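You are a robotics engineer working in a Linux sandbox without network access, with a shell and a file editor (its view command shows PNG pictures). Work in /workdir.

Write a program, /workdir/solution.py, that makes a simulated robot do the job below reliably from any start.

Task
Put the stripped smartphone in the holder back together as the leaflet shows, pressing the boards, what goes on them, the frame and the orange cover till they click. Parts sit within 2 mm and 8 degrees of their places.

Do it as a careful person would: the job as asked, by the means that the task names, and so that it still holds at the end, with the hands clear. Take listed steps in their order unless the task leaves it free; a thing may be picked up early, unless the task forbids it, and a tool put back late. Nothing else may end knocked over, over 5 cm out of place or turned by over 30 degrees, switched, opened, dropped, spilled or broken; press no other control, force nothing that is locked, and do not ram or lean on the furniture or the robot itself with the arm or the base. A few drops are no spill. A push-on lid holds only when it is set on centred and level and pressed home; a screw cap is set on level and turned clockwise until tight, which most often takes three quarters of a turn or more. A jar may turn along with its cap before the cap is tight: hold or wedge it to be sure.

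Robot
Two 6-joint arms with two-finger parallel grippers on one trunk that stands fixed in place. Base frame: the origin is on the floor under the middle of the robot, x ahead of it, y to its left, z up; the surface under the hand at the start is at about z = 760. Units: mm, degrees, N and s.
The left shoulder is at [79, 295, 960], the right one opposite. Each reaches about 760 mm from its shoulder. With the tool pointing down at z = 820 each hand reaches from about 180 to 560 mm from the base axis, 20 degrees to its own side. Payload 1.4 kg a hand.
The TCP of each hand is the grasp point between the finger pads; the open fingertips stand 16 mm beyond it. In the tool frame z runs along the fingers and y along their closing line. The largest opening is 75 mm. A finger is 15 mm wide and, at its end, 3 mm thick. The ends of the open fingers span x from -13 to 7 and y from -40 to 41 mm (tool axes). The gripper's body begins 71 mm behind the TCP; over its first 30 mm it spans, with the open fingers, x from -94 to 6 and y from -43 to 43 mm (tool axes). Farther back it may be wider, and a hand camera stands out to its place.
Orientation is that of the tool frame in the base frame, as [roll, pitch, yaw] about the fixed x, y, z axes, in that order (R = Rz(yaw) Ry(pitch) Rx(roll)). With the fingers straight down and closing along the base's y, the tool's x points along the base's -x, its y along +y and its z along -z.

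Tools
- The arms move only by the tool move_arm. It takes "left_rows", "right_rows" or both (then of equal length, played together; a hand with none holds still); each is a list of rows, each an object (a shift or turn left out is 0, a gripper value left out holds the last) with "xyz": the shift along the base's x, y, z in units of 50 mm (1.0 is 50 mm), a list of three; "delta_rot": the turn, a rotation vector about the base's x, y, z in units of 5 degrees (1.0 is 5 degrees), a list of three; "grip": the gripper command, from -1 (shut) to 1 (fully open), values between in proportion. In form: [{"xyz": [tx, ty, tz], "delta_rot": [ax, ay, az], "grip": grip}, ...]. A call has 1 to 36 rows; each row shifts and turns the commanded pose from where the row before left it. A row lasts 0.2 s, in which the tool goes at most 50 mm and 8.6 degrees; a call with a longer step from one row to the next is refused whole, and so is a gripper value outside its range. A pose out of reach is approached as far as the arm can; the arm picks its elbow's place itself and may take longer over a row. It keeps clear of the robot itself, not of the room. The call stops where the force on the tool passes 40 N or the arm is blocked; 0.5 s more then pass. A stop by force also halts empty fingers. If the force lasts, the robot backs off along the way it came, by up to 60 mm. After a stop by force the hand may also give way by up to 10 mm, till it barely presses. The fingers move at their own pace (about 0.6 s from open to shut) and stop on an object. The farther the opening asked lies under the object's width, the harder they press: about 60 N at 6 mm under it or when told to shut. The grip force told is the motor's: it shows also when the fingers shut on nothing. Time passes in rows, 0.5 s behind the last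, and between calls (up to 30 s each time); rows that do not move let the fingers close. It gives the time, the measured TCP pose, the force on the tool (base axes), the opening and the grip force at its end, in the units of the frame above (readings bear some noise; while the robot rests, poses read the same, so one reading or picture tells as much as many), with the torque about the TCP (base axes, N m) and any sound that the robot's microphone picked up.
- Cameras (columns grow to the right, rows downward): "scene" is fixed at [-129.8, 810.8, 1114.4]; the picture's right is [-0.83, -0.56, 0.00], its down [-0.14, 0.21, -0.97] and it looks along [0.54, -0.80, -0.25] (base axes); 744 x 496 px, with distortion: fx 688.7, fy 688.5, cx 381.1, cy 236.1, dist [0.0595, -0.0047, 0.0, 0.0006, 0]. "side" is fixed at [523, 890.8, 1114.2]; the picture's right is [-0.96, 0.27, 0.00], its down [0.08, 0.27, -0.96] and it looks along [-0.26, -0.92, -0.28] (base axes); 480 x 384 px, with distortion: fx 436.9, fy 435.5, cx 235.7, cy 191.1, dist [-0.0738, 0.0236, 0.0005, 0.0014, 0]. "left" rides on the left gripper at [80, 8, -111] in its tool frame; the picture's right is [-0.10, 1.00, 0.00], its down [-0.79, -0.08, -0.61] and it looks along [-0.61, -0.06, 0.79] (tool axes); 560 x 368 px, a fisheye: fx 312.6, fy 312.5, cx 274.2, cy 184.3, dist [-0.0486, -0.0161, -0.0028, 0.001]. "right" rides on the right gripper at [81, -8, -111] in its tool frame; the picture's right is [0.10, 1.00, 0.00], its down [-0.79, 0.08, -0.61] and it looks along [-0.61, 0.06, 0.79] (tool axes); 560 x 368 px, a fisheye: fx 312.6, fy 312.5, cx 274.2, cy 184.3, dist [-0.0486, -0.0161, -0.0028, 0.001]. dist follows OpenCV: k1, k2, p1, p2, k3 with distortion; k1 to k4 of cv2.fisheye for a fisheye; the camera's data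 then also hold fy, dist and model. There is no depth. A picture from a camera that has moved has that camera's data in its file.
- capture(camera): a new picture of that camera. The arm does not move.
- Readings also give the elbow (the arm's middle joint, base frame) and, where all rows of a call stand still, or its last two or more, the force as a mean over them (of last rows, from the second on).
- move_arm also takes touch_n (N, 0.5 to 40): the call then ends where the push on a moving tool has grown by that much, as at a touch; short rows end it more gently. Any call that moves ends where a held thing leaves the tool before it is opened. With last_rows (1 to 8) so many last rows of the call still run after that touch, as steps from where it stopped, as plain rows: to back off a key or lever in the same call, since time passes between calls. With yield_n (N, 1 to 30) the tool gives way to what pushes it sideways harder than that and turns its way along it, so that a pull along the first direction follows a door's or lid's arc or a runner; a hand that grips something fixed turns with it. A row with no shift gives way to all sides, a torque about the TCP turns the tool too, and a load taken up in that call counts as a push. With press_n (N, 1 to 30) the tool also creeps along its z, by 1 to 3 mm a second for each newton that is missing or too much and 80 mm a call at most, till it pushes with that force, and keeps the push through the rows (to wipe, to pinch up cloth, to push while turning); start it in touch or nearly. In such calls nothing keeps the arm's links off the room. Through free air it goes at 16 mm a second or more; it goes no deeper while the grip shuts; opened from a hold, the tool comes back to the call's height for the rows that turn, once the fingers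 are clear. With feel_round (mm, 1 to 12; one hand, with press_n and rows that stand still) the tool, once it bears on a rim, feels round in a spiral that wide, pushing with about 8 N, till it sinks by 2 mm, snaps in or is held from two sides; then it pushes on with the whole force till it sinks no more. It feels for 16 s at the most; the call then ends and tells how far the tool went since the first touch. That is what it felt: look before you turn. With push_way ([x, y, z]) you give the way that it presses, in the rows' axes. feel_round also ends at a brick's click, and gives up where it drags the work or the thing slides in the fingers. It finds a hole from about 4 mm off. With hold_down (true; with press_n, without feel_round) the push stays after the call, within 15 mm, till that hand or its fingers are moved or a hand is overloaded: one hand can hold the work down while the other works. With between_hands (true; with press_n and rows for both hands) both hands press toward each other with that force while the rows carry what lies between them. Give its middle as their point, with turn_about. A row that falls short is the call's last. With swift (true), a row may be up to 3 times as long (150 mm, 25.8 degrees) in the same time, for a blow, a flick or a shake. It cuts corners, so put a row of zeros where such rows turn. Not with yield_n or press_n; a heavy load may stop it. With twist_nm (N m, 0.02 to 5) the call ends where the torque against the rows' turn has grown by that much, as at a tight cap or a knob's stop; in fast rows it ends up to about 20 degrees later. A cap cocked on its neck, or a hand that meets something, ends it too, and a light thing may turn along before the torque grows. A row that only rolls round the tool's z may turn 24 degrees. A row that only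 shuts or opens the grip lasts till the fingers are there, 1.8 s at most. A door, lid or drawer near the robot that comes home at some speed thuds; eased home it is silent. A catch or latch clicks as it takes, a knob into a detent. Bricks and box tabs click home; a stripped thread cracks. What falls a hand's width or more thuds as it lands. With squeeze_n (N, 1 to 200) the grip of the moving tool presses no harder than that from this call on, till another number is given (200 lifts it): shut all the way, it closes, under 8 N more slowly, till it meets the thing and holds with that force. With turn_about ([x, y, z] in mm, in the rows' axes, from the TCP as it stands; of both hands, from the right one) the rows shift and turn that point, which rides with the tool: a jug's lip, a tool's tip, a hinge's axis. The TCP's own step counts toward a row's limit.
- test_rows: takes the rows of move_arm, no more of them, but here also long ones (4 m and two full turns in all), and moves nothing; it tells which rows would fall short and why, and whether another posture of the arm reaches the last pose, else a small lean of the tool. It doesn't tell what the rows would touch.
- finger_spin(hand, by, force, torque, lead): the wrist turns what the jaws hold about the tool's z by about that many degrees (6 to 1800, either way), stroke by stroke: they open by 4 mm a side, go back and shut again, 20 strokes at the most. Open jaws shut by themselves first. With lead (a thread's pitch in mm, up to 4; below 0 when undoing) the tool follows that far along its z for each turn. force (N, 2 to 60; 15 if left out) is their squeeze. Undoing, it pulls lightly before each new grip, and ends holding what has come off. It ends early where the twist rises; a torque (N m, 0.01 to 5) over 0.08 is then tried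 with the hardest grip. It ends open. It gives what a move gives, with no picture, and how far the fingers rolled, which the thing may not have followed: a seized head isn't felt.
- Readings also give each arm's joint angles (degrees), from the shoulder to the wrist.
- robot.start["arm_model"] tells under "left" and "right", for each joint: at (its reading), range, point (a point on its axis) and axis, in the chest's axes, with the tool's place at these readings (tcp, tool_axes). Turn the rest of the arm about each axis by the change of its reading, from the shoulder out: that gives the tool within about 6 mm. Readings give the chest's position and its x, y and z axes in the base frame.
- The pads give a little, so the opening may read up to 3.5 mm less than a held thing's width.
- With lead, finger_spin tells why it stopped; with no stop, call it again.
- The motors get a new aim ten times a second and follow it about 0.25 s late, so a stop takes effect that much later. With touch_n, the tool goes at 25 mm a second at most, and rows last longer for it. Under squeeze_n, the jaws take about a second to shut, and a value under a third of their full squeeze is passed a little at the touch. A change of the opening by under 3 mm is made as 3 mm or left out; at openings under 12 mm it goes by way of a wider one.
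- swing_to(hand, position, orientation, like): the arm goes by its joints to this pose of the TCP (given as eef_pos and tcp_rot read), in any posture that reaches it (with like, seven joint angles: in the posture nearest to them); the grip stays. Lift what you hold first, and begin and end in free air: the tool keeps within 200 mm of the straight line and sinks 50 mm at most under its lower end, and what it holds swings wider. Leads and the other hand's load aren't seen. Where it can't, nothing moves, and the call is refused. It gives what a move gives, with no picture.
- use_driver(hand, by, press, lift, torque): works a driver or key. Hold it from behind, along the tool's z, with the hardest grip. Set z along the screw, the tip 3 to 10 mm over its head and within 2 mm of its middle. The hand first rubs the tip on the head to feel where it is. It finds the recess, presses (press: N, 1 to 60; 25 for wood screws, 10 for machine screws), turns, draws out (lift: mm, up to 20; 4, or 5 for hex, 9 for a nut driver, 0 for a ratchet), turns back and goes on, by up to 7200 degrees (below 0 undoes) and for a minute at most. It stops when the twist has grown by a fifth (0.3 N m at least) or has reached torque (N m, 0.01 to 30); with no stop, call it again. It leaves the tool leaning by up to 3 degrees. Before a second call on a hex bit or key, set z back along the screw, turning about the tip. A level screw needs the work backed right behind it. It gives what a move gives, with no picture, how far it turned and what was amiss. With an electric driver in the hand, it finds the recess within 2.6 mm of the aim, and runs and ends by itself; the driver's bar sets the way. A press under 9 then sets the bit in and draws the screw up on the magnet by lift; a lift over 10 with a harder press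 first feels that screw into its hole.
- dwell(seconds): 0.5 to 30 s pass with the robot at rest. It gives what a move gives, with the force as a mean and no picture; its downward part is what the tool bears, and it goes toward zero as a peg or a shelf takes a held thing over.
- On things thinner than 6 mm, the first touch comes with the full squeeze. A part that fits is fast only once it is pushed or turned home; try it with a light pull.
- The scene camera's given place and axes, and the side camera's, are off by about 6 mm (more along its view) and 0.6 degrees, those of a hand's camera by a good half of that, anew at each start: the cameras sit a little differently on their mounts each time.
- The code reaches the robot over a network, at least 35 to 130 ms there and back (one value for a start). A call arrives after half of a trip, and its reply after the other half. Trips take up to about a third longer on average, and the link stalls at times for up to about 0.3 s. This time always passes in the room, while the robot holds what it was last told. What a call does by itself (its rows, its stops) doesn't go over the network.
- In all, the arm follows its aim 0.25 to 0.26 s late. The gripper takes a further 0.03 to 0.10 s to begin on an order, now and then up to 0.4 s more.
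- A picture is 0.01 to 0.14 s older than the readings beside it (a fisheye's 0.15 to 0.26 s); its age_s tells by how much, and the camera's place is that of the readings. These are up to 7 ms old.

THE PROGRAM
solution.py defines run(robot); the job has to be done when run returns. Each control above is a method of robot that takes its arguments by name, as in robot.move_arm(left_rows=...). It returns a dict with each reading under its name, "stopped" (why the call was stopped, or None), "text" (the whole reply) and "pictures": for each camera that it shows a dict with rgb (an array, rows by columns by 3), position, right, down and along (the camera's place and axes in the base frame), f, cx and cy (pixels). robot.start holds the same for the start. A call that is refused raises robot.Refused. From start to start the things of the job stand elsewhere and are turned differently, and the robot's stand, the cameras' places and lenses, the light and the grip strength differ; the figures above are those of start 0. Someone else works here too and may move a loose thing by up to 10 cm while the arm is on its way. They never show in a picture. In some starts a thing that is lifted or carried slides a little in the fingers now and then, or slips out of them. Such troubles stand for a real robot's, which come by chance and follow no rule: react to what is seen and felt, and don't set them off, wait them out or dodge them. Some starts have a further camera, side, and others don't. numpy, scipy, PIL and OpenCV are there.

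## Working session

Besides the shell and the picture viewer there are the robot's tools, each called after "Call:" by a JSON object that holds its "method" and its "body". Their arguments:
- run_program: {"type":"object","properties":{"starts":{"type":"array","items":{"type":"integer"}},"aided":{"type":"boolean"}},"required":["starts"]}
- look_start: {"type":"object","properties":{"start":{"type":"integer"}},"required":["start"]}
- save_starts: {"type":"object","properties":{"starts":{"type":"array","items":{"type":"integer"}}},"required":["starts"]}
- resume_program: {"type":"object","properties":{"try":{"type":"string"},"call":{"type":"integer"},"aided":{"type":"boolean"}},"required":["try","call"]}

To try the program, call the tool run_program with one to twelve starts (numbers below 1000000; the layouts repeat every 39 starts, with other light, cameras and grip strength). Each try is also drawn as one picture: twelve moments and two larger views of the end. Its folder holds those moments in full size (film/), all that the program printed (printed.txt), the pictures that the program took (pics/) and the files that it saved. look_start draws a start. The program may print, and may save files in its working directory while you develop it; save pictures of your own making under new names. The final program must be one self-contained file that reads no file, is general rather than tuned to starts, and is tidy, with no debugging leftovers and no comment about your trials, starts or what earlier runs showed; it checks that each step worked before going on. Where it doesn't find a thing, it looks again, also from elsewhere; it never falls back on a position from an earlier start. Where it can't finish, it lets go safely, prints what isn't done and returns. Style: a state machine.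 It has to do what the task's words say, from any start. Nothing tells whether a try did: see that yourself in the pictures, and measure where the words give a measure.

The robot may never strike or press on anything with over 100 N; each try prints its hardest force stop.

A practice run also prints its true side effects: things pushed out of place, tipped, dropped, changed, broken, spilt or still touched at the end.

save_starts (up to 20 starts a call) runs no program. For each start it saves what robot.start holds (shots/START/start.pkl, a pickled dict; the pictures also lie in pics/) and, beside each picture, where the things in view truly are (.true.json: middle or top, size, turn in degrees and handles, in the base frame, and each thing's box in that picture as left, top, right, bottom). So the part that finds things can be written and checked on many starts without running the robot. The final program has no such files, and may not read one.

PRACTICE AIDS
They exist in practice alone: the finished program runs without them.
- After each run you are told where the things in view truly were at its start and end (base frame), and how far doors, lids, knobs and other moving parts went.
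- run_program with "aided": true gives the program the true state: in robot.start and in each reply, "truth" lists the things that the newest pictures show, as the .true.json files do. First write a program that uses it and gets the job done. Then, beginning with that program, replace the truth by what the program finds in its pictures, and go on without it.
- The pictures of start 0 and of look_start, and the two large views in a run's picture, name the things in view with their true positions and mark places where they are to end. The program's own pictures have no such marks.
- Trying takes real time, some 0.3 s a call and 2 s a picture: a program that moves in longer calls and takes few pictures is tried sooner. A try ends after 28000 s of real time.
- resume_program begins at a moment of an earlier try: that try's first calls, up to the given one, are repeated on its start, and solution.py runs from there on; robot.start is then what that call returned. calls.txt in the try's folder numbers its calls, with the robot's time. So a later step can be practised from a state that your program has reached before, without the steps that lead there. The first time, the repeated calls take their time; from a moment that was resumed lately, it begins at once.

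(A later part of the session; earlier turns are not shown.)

```bash
cd /workdir/dev; cat src/30_view.py src/35_find.py
```

```text
# ---------------------------------------------------------------- pictures

MAT_SHADE, TABLE_SHADE, WOOD_SHADE = np.float32([[0.36, 0.92, 1.09], [0.28, 0.24, 0.21], [1.35, 1.0, 0.33]])
BENCH_SPREAD = np.float32([0.14, 0.045, 0.03])


def tint(shades):
    """Colours as brightness (log), red over green, and green over blue."""
    red, green, blue = np.moveaxis(shades, -1, 0)
    whole = red + green + blue + 0.2
    return np.stack([np.log(whole), (red - green) / whole, (green - blue) / whole], -1)


def likeness(change, spread):
    """From 0 to 1: how little a difference of tints is."""
    change = change / spread
    return (1 + np.einsum("...i,...i", change, change) / 10) ** -3


def average(image, weight, reach, otherwise):
    """The weighted mean round each pixel, and how much weight there is."""
    both = np.dstack([image * weight[..., None], weight]).astype(np.float32)
    both = cv2.GaussianBlur(cv2.resize(both, None, fx=0.25, fy=0.25, interpolation=cv2.INTER_AREA), (0, 0), reach / 4)
    both = cv2.resize(both, weight.shape[::-1])
    return (both[..., :-1] + 0.02 * otherwise) / (both[..., -1:] + 0.02), both[..., -1:]


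class View:
    """A picture with its lens and its camera's pose."""

    def __init__(self, picture):
        self.rgb = picture["rgb"]
        self.focal = np.array([picture["f"], picture.get("fy", picture["f"])])
        self.centre = np.array([picture["cx"], picture["cy"]])
        self.dist = np.array(picture.get("dist", np.zeros(5)), float)
        self.fisheye = picture.get("model") == "fisheye"
        axes = np.array([picture["right"], picture["down"], picture["along"]]).T
        self.camera = pose(Rotation.from_matrix(axes).as_matrix(), picture["position"])
        self.free = np.zeros(self.rgb.shape[:2], bool)
        self.free[4:-4, 4:-4] = True
        self.q = self.opening = self.hand = None

    def shades(self):
        """Its colours with the mat as the standard of light."""
        image = self.rgb.astype(np.float32)
        mat = (blueness(image) > 0.9) & self.free
        if mat.sum() < 200:
            mat = self.free
        else:
            cast = np.median(image[mat][:, 1] / image[mat][:, 2]) / 0.84
            image *= np.float32([1 / cast, 1, cast])
        light = image[..., 1:].mean(2, keepdims=True)
        return image / (average(light, mat, 24, np.median(light[mat]))[0] + 1)

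    def tints(self):
        return tint(self.shades)

    def bare(self):
        """The colours of the bench without the things on it, and how much the picture is like that (0 to 1)."""
        mat, fits = self.mat, []
        for colour, region in ((MAT_SHADE, mat), (TABLE_SHADE, ~mat), (WOOD_SHADE, ~mat & self.cover([WOOD_RIM]))):
            for slack in (2.2, 1.0):
                weight = likeness(self.tints - tint(colour), slack * BENCH_SPREAD) ** 3 * (region & self.free & self.bench)
                colour, support = average(self.shades, weight, 14, colour)
            fits.append((colour, cv2.GaussianBlur(weight, (0, 0), 2) + support[..., 0]))
        (blue, _), (table, table_support), (wood, wood_support) = fits
        beyond = np.where((table_support > wood_support)[..., None], table, wood)
        blend = ((self.shades - beyond) * (blue - beyond)).sum(2) / ((blue - beyond) ** 2).sum(2)
        near = cv2.blur(np.float32(mat), (7, 7))
        colours = beyond + (blue - beyond) * np.clip(blend, near > 0.99, near > 0.01)[..., None]
        change = self.tints - tint(colours)
        change[..., 0] *= np.where(change[..., 0] < 0, 0.45, 1)      # it may lie in a shadow
        return colours, likeness(change, BENCH_SPREAD)

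    def mat(self):
        return self.cover([MAT_RIM])

    def bench(self):
        """The pixels that show where parts may lie."""
        return self.cover([BENCH_RIM]) & ~self.cover([LEAFLET_RIM, LEAFLET_FACE])

    def cover(self, rims=(), solids=()):
        """The pixels within these outlines, or behind these small convex things."""
        mask = np.zeros(self.free.shape, np.uint8)
        for points in rims:
            cv2.fillPoly(mask, [np.rint(self.pixels(points)).astype(np.int32)], 1)
        for points in solids:
            cv2.fillConvexPoly(mask, cv2.convexHull(np.rint(self.pixels(points)).astype(np.int32)), 1)
        return mask > 0

    @property
    def eye(self):
        return self.camera[:3, 3]

    def lens(self, points):
        """Pixels of points in the camera's frame."""
        k, flat, depth = self.dist, points[..., :2], points[..., 2:]
        if self.fisheye:
            radius = np.linalg.norm(flat, axis=-1, keepdims=True) + 1e-9
            angle = np.minimum(np.arctan2(radius, depth), 1.3)
            a2 = angle * angle
            flat = flat * angle * (1 + a2 * (k[0] + a2 * (k[1] + a2 * (k[2] + a2 * k[3])))) / radius
        else:
            flat = np.clip(flat / np.maximum(depth, 1e-3), -1.2, 1.2)
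            r2 = (flat * flat).sum(-1, keepdims=True)
            flat = flat * (1 + r2 * (k[0] + r2 * k[1]))
        return flat * self.focal + self.centre

    def pixels(self, points):
        return self.lens(apply(inverse(self.camera), points))

    def shows(self, pixels, seen=None):
        rows, columns = self.free.shape
        u = np.clip(np.rint(pixels[..., 0]).astype(int), 0, columns - 1)
        v = np.clip(np.rint(pixels[..., 1]).astype(int), 0, rows - 1)
        return (self.free if seen is None else seen)[v, u]

    def colours(self, pixels, image=None):
        flat = pixels.astype(np.float32).reshape(-1, pixels.shape[-2], 2)
        image = self.rgb.astype(np.float32) if image is None else image
        parts = [cv2.remap(image, flat[i:i + 30000], None, cv2.INTER_LINEAR) for i in range(0, len(flat), 30000)]
        return np.concatenate(parts).reshape(*pixels.shape[:-1], -1)

    def plan(self, x, y, z):
        """Colours on a level grid (rows x, columns y), and where they are seen."""
        pixels = self.pixels(np.stack(np.broadcast_arrays(x[:, None], y[None], z), -1))
        return self.colours(pixels), self.shows(pixels)

    def hide_hand(self, mount, margin, cargo=()):
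        """Leaves out what the fingers, and any convex things in them, cover."""
        hidden = np.zeros(self.free.shape, np.uint8)
        fingers = [finger_corners(self.opening, side) for side in (-1, 1)]
        for piece in [*(f[:12] for f in fingers), *(f[8:] for f in fingers), *cargo]:
            corners = self.lens(apply(inverse(mount), piece))
            cv2.fillConvexPoly(hidden, cv2.convexHull(np.rint(16 * corners).astype(np.int32)), 1, shift=4)
        hidden = cv2.dilate(hidden, cv2.getStructuringElement(cv2.MORPH_ELLIPSE, (2 * margin + 1,) * 2))
        v, u = np.indices(hidden.shape)
        self.free = (hidden == 0) & (np.hypot(u - self.centre[0], v - self.centre[1]) < 0.9 * self.focal[0])
        self.free &= (v > 3) & (v < self.centre[1] + 0.3 * self.focal[1]) & (u > 3) & (u < u.max() - 3)


def find_edges(view, placed, edges, reach):
    """Looks across each visible model edge for the picture's edge.

    Returns its offsets (pixels), their strengths, and the offsets' slopes for a twist of the model.
    """
    to_camera = inverse(view.camera) @ placed
    sight = unit(inverse(to_camera)[:3, 3] - edges[:, :3])
    edges = edges[((sight * edges[:, 12:15]).sum(1) > 0.03) | ((sight * edges[:, 15:18]).sum(1) > 0.03)]
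    points = apply(to_camera, edges[:, :3])
    pixels = view.lens(points)
    seen = view.shows(pixels)
    edges, points, pixels = edges[seen], points[seen], pixels[seen]
    if not len(edges):
        return np.zeros(0), np.zeros(0), np.zeros((0, 6))
    slopes = np.stack([view.lens(points + 0.01 * axis) - pixels for axis in to_camera[:3, :3].T], 1) / 0.01
    along = unit((slopes * edges[:, 3:6, None]).sum(1))
    across = np.stack([-along[:, 1], along[:, 0]], 1)
    across *= np.where(((slopes * edges[:, 6:9, None]).sum(1) * across).sum(1) < 0, -1, 1)[:, None]
    steps = np.arange(-reach - 1, reach + 1.01, 0.5)
    grid = (pixels[:, None, None] + steps[:, None, None] * across[:, None, None]
            + np.array([-1.0, 0, 1])[:, None] * along[:, None, None]).astype(np.float32)
    profile = cv2.remap(view.rgb.astype(np.float32), grid.reshape(len(edges), -1, 2), None, cv2.INTER_CUBIC)
    profile = profile.reshape(len(edges), len(steps), 3, 3).mean(2)
    change, steps = profile[:, 2:] - profile[:, :-2], steps[1:-1]
    size = np.linalg.norm(change, axis=2) + 1e-6
    expected = np.maximum((change * edges[:, None, 9:12]).sum(2), 0) ** 2 / size
    response = np.where(edges[:, 9:12].any(1)[:, None], expected, size)
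    before, middle, after = response[:, :-2], response[:, 1:-1], response[:, 2:]
    merit = np.where((middle >= before) & (middle >= after), middle, 0) * np.exp(-0.5 * (steps[1:-1] / reach) ** 2)
    best = np.arange(len(edges)), merit.argmax(1)
    a, b, c = before[best], middle[best], after[best]
    offsets = steps[1:-1][best[1]] + 0.25 * np.clip((a - c) / (a - 2 * b + c - 1e-9), -1, 1)
    slopes = (slopes * across[:, None]).sum(2)
    return offsets, np.where(merit[best] > 0, b, 0), np.hstack([slopes, np.cross(edges[:, :3], slopes)])


@dataclass
class Fit:
    pose: np.ndarray
    information: np.ndarray
    matched: float      # how many sample points lie on an edge of the picture
    share: float        # and what part of the visible ones that is
    resemblance: float = 0.0


def fit_edges(sights, start, information, reaches, expected=None):
    """The pose at which edge models lie best on their pictures; sights are (view, edges) pairs."""
    expected = start if expected is None else expected
    placed, total, matched, count = start, information, 0.0, 0
    for reach in reaches:
        offsets, strengths, slopes = map(np.concatenate, zip(*(
            find_edges(view, placed, edges, reach) for view, edges in sights)))
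        trust = strengths ** 2 / (strengths ** 2 + 6.0 ** 2)
        strayed, twist = to_twist(inverse(expected) @ placed), np.zeros(6)
        for width in (0.8, 0.6, 0.4, 0.3, 0.3):
            weights = 4 * trust / (1 + ((offsets - slopes @ twist) / max(width * reach, 0.5)) ** 2) ** 2
            total = (slopes * weights[:, None]).T @ slopes + information
            twist = np.linalg.solve(total, slopes.T @ (weights * offsets) - information @ strayed)
        placed = placed @ from_twist(twist)
        matched, count = (trust * (np.abs(offsets - slopes @ twist) < 0.7)).sum(), len(offsets)
    return Fit(placed, total, matched, matched / max(count, 1))


def blueness(colours):
    """From 0 to 1: how much a colour is the mat's."""
    red, green, blue = np.moveaxis(colours, -1, 0)
    cool = (np.minimum(green, blue) - red) / (np.maximum(green, blue) + 25)
    even = green / (blue + 1)
    return np.clip((cool - 0.14) / 0.14, 0, 1) * np.clip((even - 0.58) / 0.1, 0, 1) * np.clip((1.25 - even) / 0.15, 0, 1)


def find_mat(views):
    """The mat frame in the base frame, roughly, from pictures whose cameras are in the base frame."""
    cell, best = 5.0, (0.0, None)
    x, y = np.arange(-100, 1100, cell), np.arange(-800, 800, cell)
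    votes = np.zeros((len(x), len(y)), np.float32)
    for view in views:
        colours, seen = view.plan(x, y, MAT_HEIGHT)
        blue = blueness(colours)
        votes += seen * (blue - 0.5 * (1 - blue) * (colours[..., 0] > 1.3 * colours[..., 2] + 10) - 0.1)
    u, v = np.meshgrid(np.arange(-50, 51) * cell, np.arange(-80, 81) * cell, indexing="ij")
    for bearing in range(-12, 13, 2):
        local = apply(turn("z", -bearing), np.stack([u, v, 0 * u], -1))
        depth = np.minimum.reduce([local[..., 0] - MAT[0], MAT[1] - local[..., 0],
                                   local[..., 1] - MAT[2], MAT[3] - local[..., 1]])
        pattern = (np.clip(depth / cell, -1, 1) * (depth > -40)).astype(np.float32)
        scores = cv2.matchTemplate(votes, pattern, cv2.TM_CCORR) / (pattern > 0).sum()
        i, j = np.unravel_index(scores.argmax(), scores.shape)
        if scores[i, j] > best[0]:
            best = scores[i, j], shift(x[i + 50], y[j + 80], MAT_HEIGHT) @ turn("z", bearing)
    return best[1] if best[0] > 0.25 else None


def find_bench(view):
    """Guesses at the bench's pose in a view whose camera pose may be far off."""
    cell = 2.0
    x, y = np.arange(-260, 150, cell), np.arange(-400, 400, cell)
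    u, v = np.meshgrid(x[20:-20], y[20:-20], indexing="ij")
    low, low_seen = view.plan(x, y, 0.0)
    high, high_seen = view.plan(x, y, JAW_Z)
    blue = (blueness(low) - 0.5) * low_seen
    yellow = np.clip(5 * (high[..., 1] - high[..., 2]) / (high.sum(-1) + 30), 0, 1) * high_seen
    guesses = []
    for bearing in (-6, -3, 0, 3, 6):
        a, b, _ = np.moveaxis(apply(turn("z", -bearing), np.stack([u, v, 0 * u], -1)), -1, 0)
        depth = np.minimum.reduce([a - MAT[0], MAT[1] - a, b - MAT[2], MAT[3] - b])
        jaws = sum(((a > x0 - 1) & (a < x1 + 1) & (b > y0) & (b < y1)) for x0, x1, y0, y1 in JAWS).astype(np.float32)
        patterns = ((blue, np.clip(depth / 6, -1, 1) * (np.abs(depth) < 25)),
                    (yellow, 12 * (cv2.GaussianBlur(jaws, (0, 0), 1) - cv2.GaussianBlur(jaws, (0, 0), 3))))
        scores = [cv2.matchTemplate(image.astype(np.float32), pattern.astype(np.float32), cv2.TM_CCORR)
                  for image, pattern in patterns]
        for score in (scores[0] + scores[1], scores[1]):
            i, j = np.unravel_index(score.argmax(), score.shape)
            guesses.append(shift((i - 20) * cell, (j - 20) * cell) @ turn("z", bearing))
    return guesses


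# ---------------------------------------------------------------- finding parts

def over_mat(points):
    """How far points lie within the mat's outline (negative outside)."""
    x, y = points[..., 0], points[..., 1]
    return np.minimum(np.minimum(x - MAT[0], MAT[1] - x), np.minimum(y - MAT[2], MAT[3] - y))


def over_holder(point, margin=0.0):
    return bool(np.all(np.abs(point[:2]) < np.array(HOLDER[:2]) + margin))


class Drawing:
    """How a part at a pose looks from a place; project gives the pixels of points."""

    def __init__(self, part, placed, eye, project, margin):
        pixels = project(apply(placed, part.points))
        self.corner = np.floor(pixels.min(0)).astype(int) - margin
        self.size = np.ceil(pixels.max(0)).astype(int) + margin + 1 - self.corner
        self.fine = 3 if self.size.max() < 80 else 1
        pixels = np.rint(16 * ((pixels - self.corner + 0.5) * self.fine - 0.5)).astype(np.int32)
        self.faces = np.zeros(self.size[::-1] * self.fine, np.uint8)      # the face at each spot, counted from one
        sights = apply(inverse(placed), eye) - part.points[part.starts[:-1]]
        for face in np.flatnonzero((sights * part.normals).sum(1) > 0):
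            cv2.fillPoly(self.faces, [pixels[part.starts[face]:part.starts[face + 1]]],
                         int(face) + 1 if part.paints[face] else 0, shift=4)

    def painted(self, values, blur):
        """The picture of a row of values for each face, blurred like a camera's."""
        image = np.vstack([0 * values[0], values]).astype(np.float32)[self.faces]
        return cv2.GaussianBlur(cv2.resize(image, self.size, interpolation=cv2.INTER_AREA), (0, 0), blur)


def compare(view, seen, part, placed, shifts, on_bench=True):
    """The evidence in a view for a part at a pose moved by each of these level shifts, and how much of it is seen.

    It is the mean log odds of its pixels against their showing the bare bench or just anything.
    Pixels close round it that don't look like the bench speak against it.
    """
    middle = apply(placed, part.middle)
    centre = view.pixels(middle + np.vstack([np.zeros(3), np.column_stack([shifts, 0 * shifts[:, 0]])]))
    scale = view.focal[0] / np.linalg.norm(middle - view.eye)
    drawing = Drawing(part, placed, view.eye, view.pixels, round(3 * scale) + 2)
    columns, rows = (start + np.arange(size) for start, size in zip(drawing.corner, drawing.size))
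    bare, plain = view.bare if on_bench else (np.full_like(view.shades, 0.7), np.zeros(seen.shape))
    ground = bare.take(rows, 0, mode="clip").take(columns, 1, mode="clip")
    lit = np.clip((part.normals @ placed[2, :3] - 0.15) / 0.7, 0, 1)[:, None]
    shine = part.looks[:, 3:]
    aside = 0.19 - 0.12 * shine + (0.13 + 0.14 * shine) * cv2.mean(ground)[:3]      # the light on upright faces
    doubt = lit * (0.13 + 0.12 * shine) + (1 - lit) * 0.35 + 0.6 * lit * (1 - lit)
    image = drawing.painted(np.hstack([part.looks[:, :3] * (lit + (1 - lit) * aside), 0 * lit + 1, doubt]), 0.9)
    if over_mat(apply(placed, part.corners)).max() < 1 and over_mat(middle + unit(view.eye - middle)) > over_mat(middle):
        image *= ~view.mat.take(rows, 0, mode="clip").take(columns, 1, mode="clip")[..., None]      # it lies behind the mat's edge
    share = image[..., 3:4]
    expected = tint(image[..., :3] + (1 - share) * ground)
    slope = cv2.magnitude(*(cv2.Sobel(expected, -1, *way, ksize=1) for way in ((1, 0), (0, 1))))
    spread = cv2.magnitude((image[..., 4:] + 0.15 * (1 - share)) * np.float32([1, 0.2, 0.14]), 0.3 * slope)
    outside = cv2.distanceTransform(np.uint8(share < 0.3), cv2.DIST_L2, 3)
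    stride = 1 + int(math.sqrt(share.sum() / 250))
    chosen = (rows[:, None] % stride == 0) & (columns % stride == 0)
    inner = chosen & (share[..., 0] > (0.4 if on_bench else 0.8))
    offsets = np.rint(centre[1:] - centre[0]).astype(int)

    def spots(where):
        v, u = np.nonzero(where)
        return np.ravel_multi_index((rows[v] + offsets[:, 1:], columns[u] + offsets[:, :1]), seen.shape, "clip")

    at, about = spots(inner), spots(chosen & (outside > 1.5) & (outside < 1.5 + 2.5 * scale))
    like = likeness(view.tints.reshape(-1, 3).take(at, 0) - expected[inner], spread[inner])
    shown, count = seen.take(at), max(inner.sum(), 1)
    if on_bench:
        like = 0.45 * np.log(0.1 + like / spread[inner].prod(1) / (150 + 3000 * plain.take(at)))
    clutter = (seen.take(about) * np.maximum(1 - 3 * plain.take(about), 0)).sum(1) * on_bench
    return ((shown * like).sum(1) - (1.0 if part.small else 0.4) * clutter) / count, shown.sum(1) / count


class Chart:
    """The whole bench from straight above, pieced together from many views."""

    CELL, ORIGIN, HEIGHT = 2.0, np.array([-226.0, -380.0]), 4.0

    def __init__(self, sights):
        x, y = np.arange(self.ORIGIN[0], 104, self.CELL), np.arange(self.ORIGIN[1], -self.ORIGIN[1], self.CELL)
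        grid = np.stack(np.broadcast_arrays(x[:, None], y[None], self.HEIGHT), -1)
        total, mixed = 1e-9, 0.0
        for view, seen in sights:
            pixels = view.pixels(grid)
            layers = view.colours(pixels, np.dstack([view.tints, 1 - view.bare[1]]).astype(np.float32))
            weight = view.colours(pixels, np.float32(seen)) * (200 / np.linalg.norm(grid - view.eye, axis=2)[..., None]) ** 6
            total, mixed = total + weight, mixed + weight * layers
        self.seen = total[..., 0] > 0.002
        self.tints, self.strange = np.float32(mixed / total)[..., :3], np.float32((mixed / total)[..., 3] * self.seen)

    def peaks(self, scores, least, apart, count):
        """The cells with the highest scores."""
        scores, cells = scores.copy(), []
        while len(cells) < count and scores.max() > least:
            cells.append(np.unravel_index(scores.argmax(), scores.shape))
            cv2.circle(scores, tuple(map(int, cells[-1][::-1])), round(apart / self.CELL), -1.0, -1)
        return cells

    def specks(self, count):
        """Where something small may lie."""
        smooth = cv2.GaussianBlur(self.strange, (0, 0), 4 / self.CELL)
        xx, xy, yy = (cv2.Sobel(smooth, -1, *order, ksize=3) for order in ((2, 0), (1, 1), (0, 2)))
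        roundness = -(xx + yy) / 2 - 0.8 * np.hypot((xx - yy) / 2, xy)
        return [self.ORIGIN + self.CELL * np.array(cell) for cell in self.peaks(roundness, 0.035, 9, count)]

    def likely_lies(self, part):
        """Where a large part may lie, and at which bearings."""
        paints, scores = {paint for paint in part.paints if paint}, []
        layers = [np.float32(self.seen * (2 * likeness(self.tints - tint(paint.rgb), (0.3, 0.06, 0.045)) + self.strange - 1.5))
                  for paint in paints] + [-0.5 * self.strange]
        bearings = np.arange(0, 360 / part.symmetry, 12)
        for bearing in bearings:
            drawing = Drawing(part, turn("z", bearing), 1e5 * UP, lambda points: points[:, 1::-1] / self.CELL, 4)
            masks = [drawing.painted(np.equal(part.paints, paint)[:, None], 0.3) for paint in paints]
            outside = cv2.distanceTransform(np.uint8(sum(masks) < 0.3), cv2.DIST_L2, 3)
            score = sum(cv2.filter2D(layer, -1, mask, anchor=(-drawing.corner).tolist(), borderType=cv2.BORDER_CONSTANT)
                        for layer, mask in zip(layers, masks + [np.float32((outside > 1.5) & (outside < 3.5))]))
            scores.append(score / np.sum(masks))
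        return [(self.ORIGIN + self.CELL * np.array(cell), bearings[np.argmax(scores, 0)[cell]])
                for cell in self.peaks(np.max(scores, 0), -0.3, 0.7 * part.radius, 3)]


def levels_at(part, place, reach):
    """The heights of what may bear a part near a place; None stands for leaning on the mat's edge."""
    depth = over_mat(np.asarray(place))
    return ([0.0] * int(depth > -reach) + [TABLE_Z] * int(depth < reach - min(part.half))
            + [None] * int(-part.radius - reach < depth < reach) + [STAND_Z] * int(part.on_stand and depth > 0))


def resting(part, facing, place, level):
    """The pose of a part with this rotation whose middle is over a place."""
    rotation, corners = facing[:3, :3], part.corners - part.middle
    if level is None:
        beyond = np.array([MAT[0] - place[0], place[0] - MAT[1], MAT[2] - place[1], place[1] - MAT[3]])
        outward = np.array([[-1, 0, 0], [1, 0, 0], [0, -1, 0], [0, 1, 0]])[beyond.argmax()]
        extent, thickness, tilt = (corners @ rotation.T @ outward).max(), (corners @ rotation[2]).max(), 0.0
        for _ in range(4):
            tilt = min(50 * DEG, math.atan2(-TABLE_Z, beyond.max() + extent * math.cos(tilt) - thickness * math.sin(tilt)))
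        rotation, level = spin(np.cross(UP, outward), tilt) @ rotation, TABLE_Z
    return shift(place[0], place[1], level - (corners @ rotation[2]).min()) @ pose(rotation) @ shift(*-part.middle)


@dataclass
class Find:
    score: float
    pose: np.ndarray
    level: float


def sights_of(views, hidden):
    """Each view with the pixels in which it shows the bench, and not one of these things."""
    return [(view, view.free & view.bench & ~view.cover(solids=hidden)) for view in views]


def best_sights(sights, part, place, count=3):
    ring = np.array([[place[0] + x, place[1] + y, 3.0] for x, y in itertools.product(np.linspace(-0.6, 0.6, 3) * part.radius, repeat=2)])
    merits = [view.shows(view.pixels(ring), seen).mean() * (200 / np.linalg.norm(view.eye - ring[4])) ** 2 for view, seen in sights]
    return [sights[i] for i in np.argsort(merits)[::-1][:count] if merits[i] > 0.25 * max(merits) > 0]


def search(sights, part, around, reach, bearings, swing, facing, level, hopeless=-math.inf):
    """The best pose of a part within reach of a place and within a swing of these bearings, and the evidence for it."""
    step = np.clip(min(part.half) / 3, 1.4, 4)
    spread = step * np.arange(-(reach // step), reach // step + 1)
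    shifts = np.stack(np.meshgrid(spread, spread), -1).reshape(-1, 2)
    fine = np.stack(np.meshgrid(*[np.linspace(-1, 1, 5)] * 2), -1).reshape(-1, 2)
    around = np.array(around[:2], float)
    for some, slack in ((1, 0.4), (2, 0.2), (4, 0)):
        poses = [resting(part, turn("z", bearing) @ facing, around, level) for bearing in bearings]
        scores, shares = np.array([np.sum([compare(*sight, part, placed, shifts) for sight in sights[:some]], axis=0)
                                   for placed in poses]).swapaxes(0, 1)
        scores /= np.maximum(shares, 0.8)
        scores += 0.1 * part.on_stand * np.cos(part.symmetry * DEG * np.array([[heading(placed)] for placed in poses]))
        i, j = np.unravel_index(scores.argmax(), scores.shape)
        around += shifts[j]
        found = Find(scores[i, j], shift(*shifts[j]) @ poses[i], level)
        if found.score < hopeless - slack:
            break
        bearings, shifts = bearings[i] + swing * np.array([-0.67, 0, 0.67]), step * fine
        step, swing = step / 2.5, swing / 3
    depth = over_mat(around)
    if level == 0 and depth < -1.5 or level is None and depth > 2.5 or level == TABLE_Z and depth > 2 - min(*part.half, part.height / 2):
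        found.score -= 0.3      # it couldn't lie so
    return found


def search_lies(sights, part, place, bearing, facings, least):
    """The best way for a part to lie near a place; the plain ways are preferred."""
    best, reach = Find(least, None, None), 5 if part.small else 10
    for facing, level in itertools.product(facings, levels_at(part, place, reach) if sights else []):
        span = 360 / part.symmetry if abs(facing[2, 2]) > 0.5 else 360
        bearings, swing = (np.arange(0, span, 30), 15) if part.small else (bearing + np.array([-6, 0, 6]), 3)
        find = search(sights, part, place, reach, bearings, swing, facing, level, best.score)
        find.score -= 0.15 * (facing[2, 2] < 0.5) + 0.08 * (level is None) + 0.2 * (part.on_stand and level != STAND_Z)
        best = max(best, find, key=lambda f: f.score)
    return best


def silhouette(part, placed):
    """A part's corners, with a margin."""
    return apply(placed, part.corners + np.sign(part.corners - part.middle) * [1, 1, 0.4] * (1.2 + part.radius / 30))


def on_stand(part, placed):
    return part.on_stand and bool(abs(placed[2, 3] - STAND_Z) < 1)


def take_stock(views, parts, hidden, shunned, lowest):
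    """Finds these parts in the views, the large ones first; shunned are (part, place) pairs that have proved wrong."""
    found, hidden = {}, list(hidden)
    for least, small, odd in ((0.6, False, False), (0.45, True, False), (lowest, True, True)):
        missing = [part for part in parts if part not in found and (small or not part.small)]
        if not missing:
            continue
        sights, offers = sights_of(views, hidden), []
        chart = Chart(sights)
        specks = [(place, 0) for place in chart.specks(len(missing) + 7)]
        for part in missing:
            for place, bearing in specks if part.small else chart.likely_lies(part):
                find = search_lies(best_sights(sights, part, place), part, place, bearing, part.facings(odd), least)
                find.score -= 0.3 * sum(other is part and np.linalg.norm(place - at) < 10 for other, at in shunned)
                if DEBUG and find.pose is not None: print(odd, part.name, place, round(find.score, 2), find.level, find.pose[2, :3])  # dev
                offers += [(find, part)] * int(find.score > least)
        for find, part in sorted(offers, key=lambda offer: -offer[0].score):
            plumb = apply(find.pose, part.middle) + np.outer(np.arange(-9, 10), UP)
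            if part not in found and all(gap_to(plumb, [(other.pose, p.blocks)]) > 1 for p, other in found.items()):
                found[part] = find
                hidden += [silhouette(part, find.pose)] + [apply(find.pose, part.stand_corners)] * on_stand(part, find.pose)
    return found


DEBUG, DUMP = False, []  # dev


def fit_part(views, part, start, information, reaches=(3, 2, 1.5), expected=None):
    sights = [(view, part.edges_from(apply(inverse(start), view.eye))) for view in views]
    return fit_edges(sights, start, information, reaches, expected)


def lying(placed, rise, tilt):
    """Information matrix of a part that lies on something, with its height and tilt known so well."""
    to_outer = np.kron(np.eye(2), placed[:3, :3])
    return to_outer.T @ certainty((2, 2, rise), (tilt, tilt, 8)) @ to_outer


def lies_flat(placed):
    return np.abs(placed[2, :3]).max() > math.cos(1.5 * DEG)


def fit_lying(views, part, start):
    """The pose of a part on the bench, from a rough one."""
    if not lies_flat(start):
        return fit_part(views, part, start, lying(start, 1.2, 8 if part.small else 3), (4, 3, 2, 1.5)).pose
    flat = fit_part(views, part, start, lying(start, 0.03, 0.05))
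    free = flat if part.small else fit_part(views, part, flat.pose, lying(start, 2, 3), (6, 4, 2.5, 1.5))
    return free.pose if free.matched > 1.15 * flat.matched + 5 else flat.pose


def resemblance(views, part, placed):
    """From 0 to 1: how well the pictures' colours match those of a part at a pose."""
    like, seen = np.sum([compare(view, view.free, part, placed, np.zeros((1, 2)), False) for view in views], axis=0)[:, 0]
    return like / (seen + 1e-6)


def best_fit(views, part, expected, information, nudges):
    """The best of several edge fits, begun at these shifts from where a part is expected."""
    fits = [fit_part(views, part, expected @ shift(*nudge), information, (2.5, 1.5, 1.5), expected) for nudge in nudges]
    for fit in fits:
        fit.resemblance = resemblance(views, part, fit.pose)
    return max(fits, key=lambda f: (f.share + 0.1) * (f.resemblance + 0.1) * (1 - 0.01 * apart(expected, f.pose)[0] ** 2))
```

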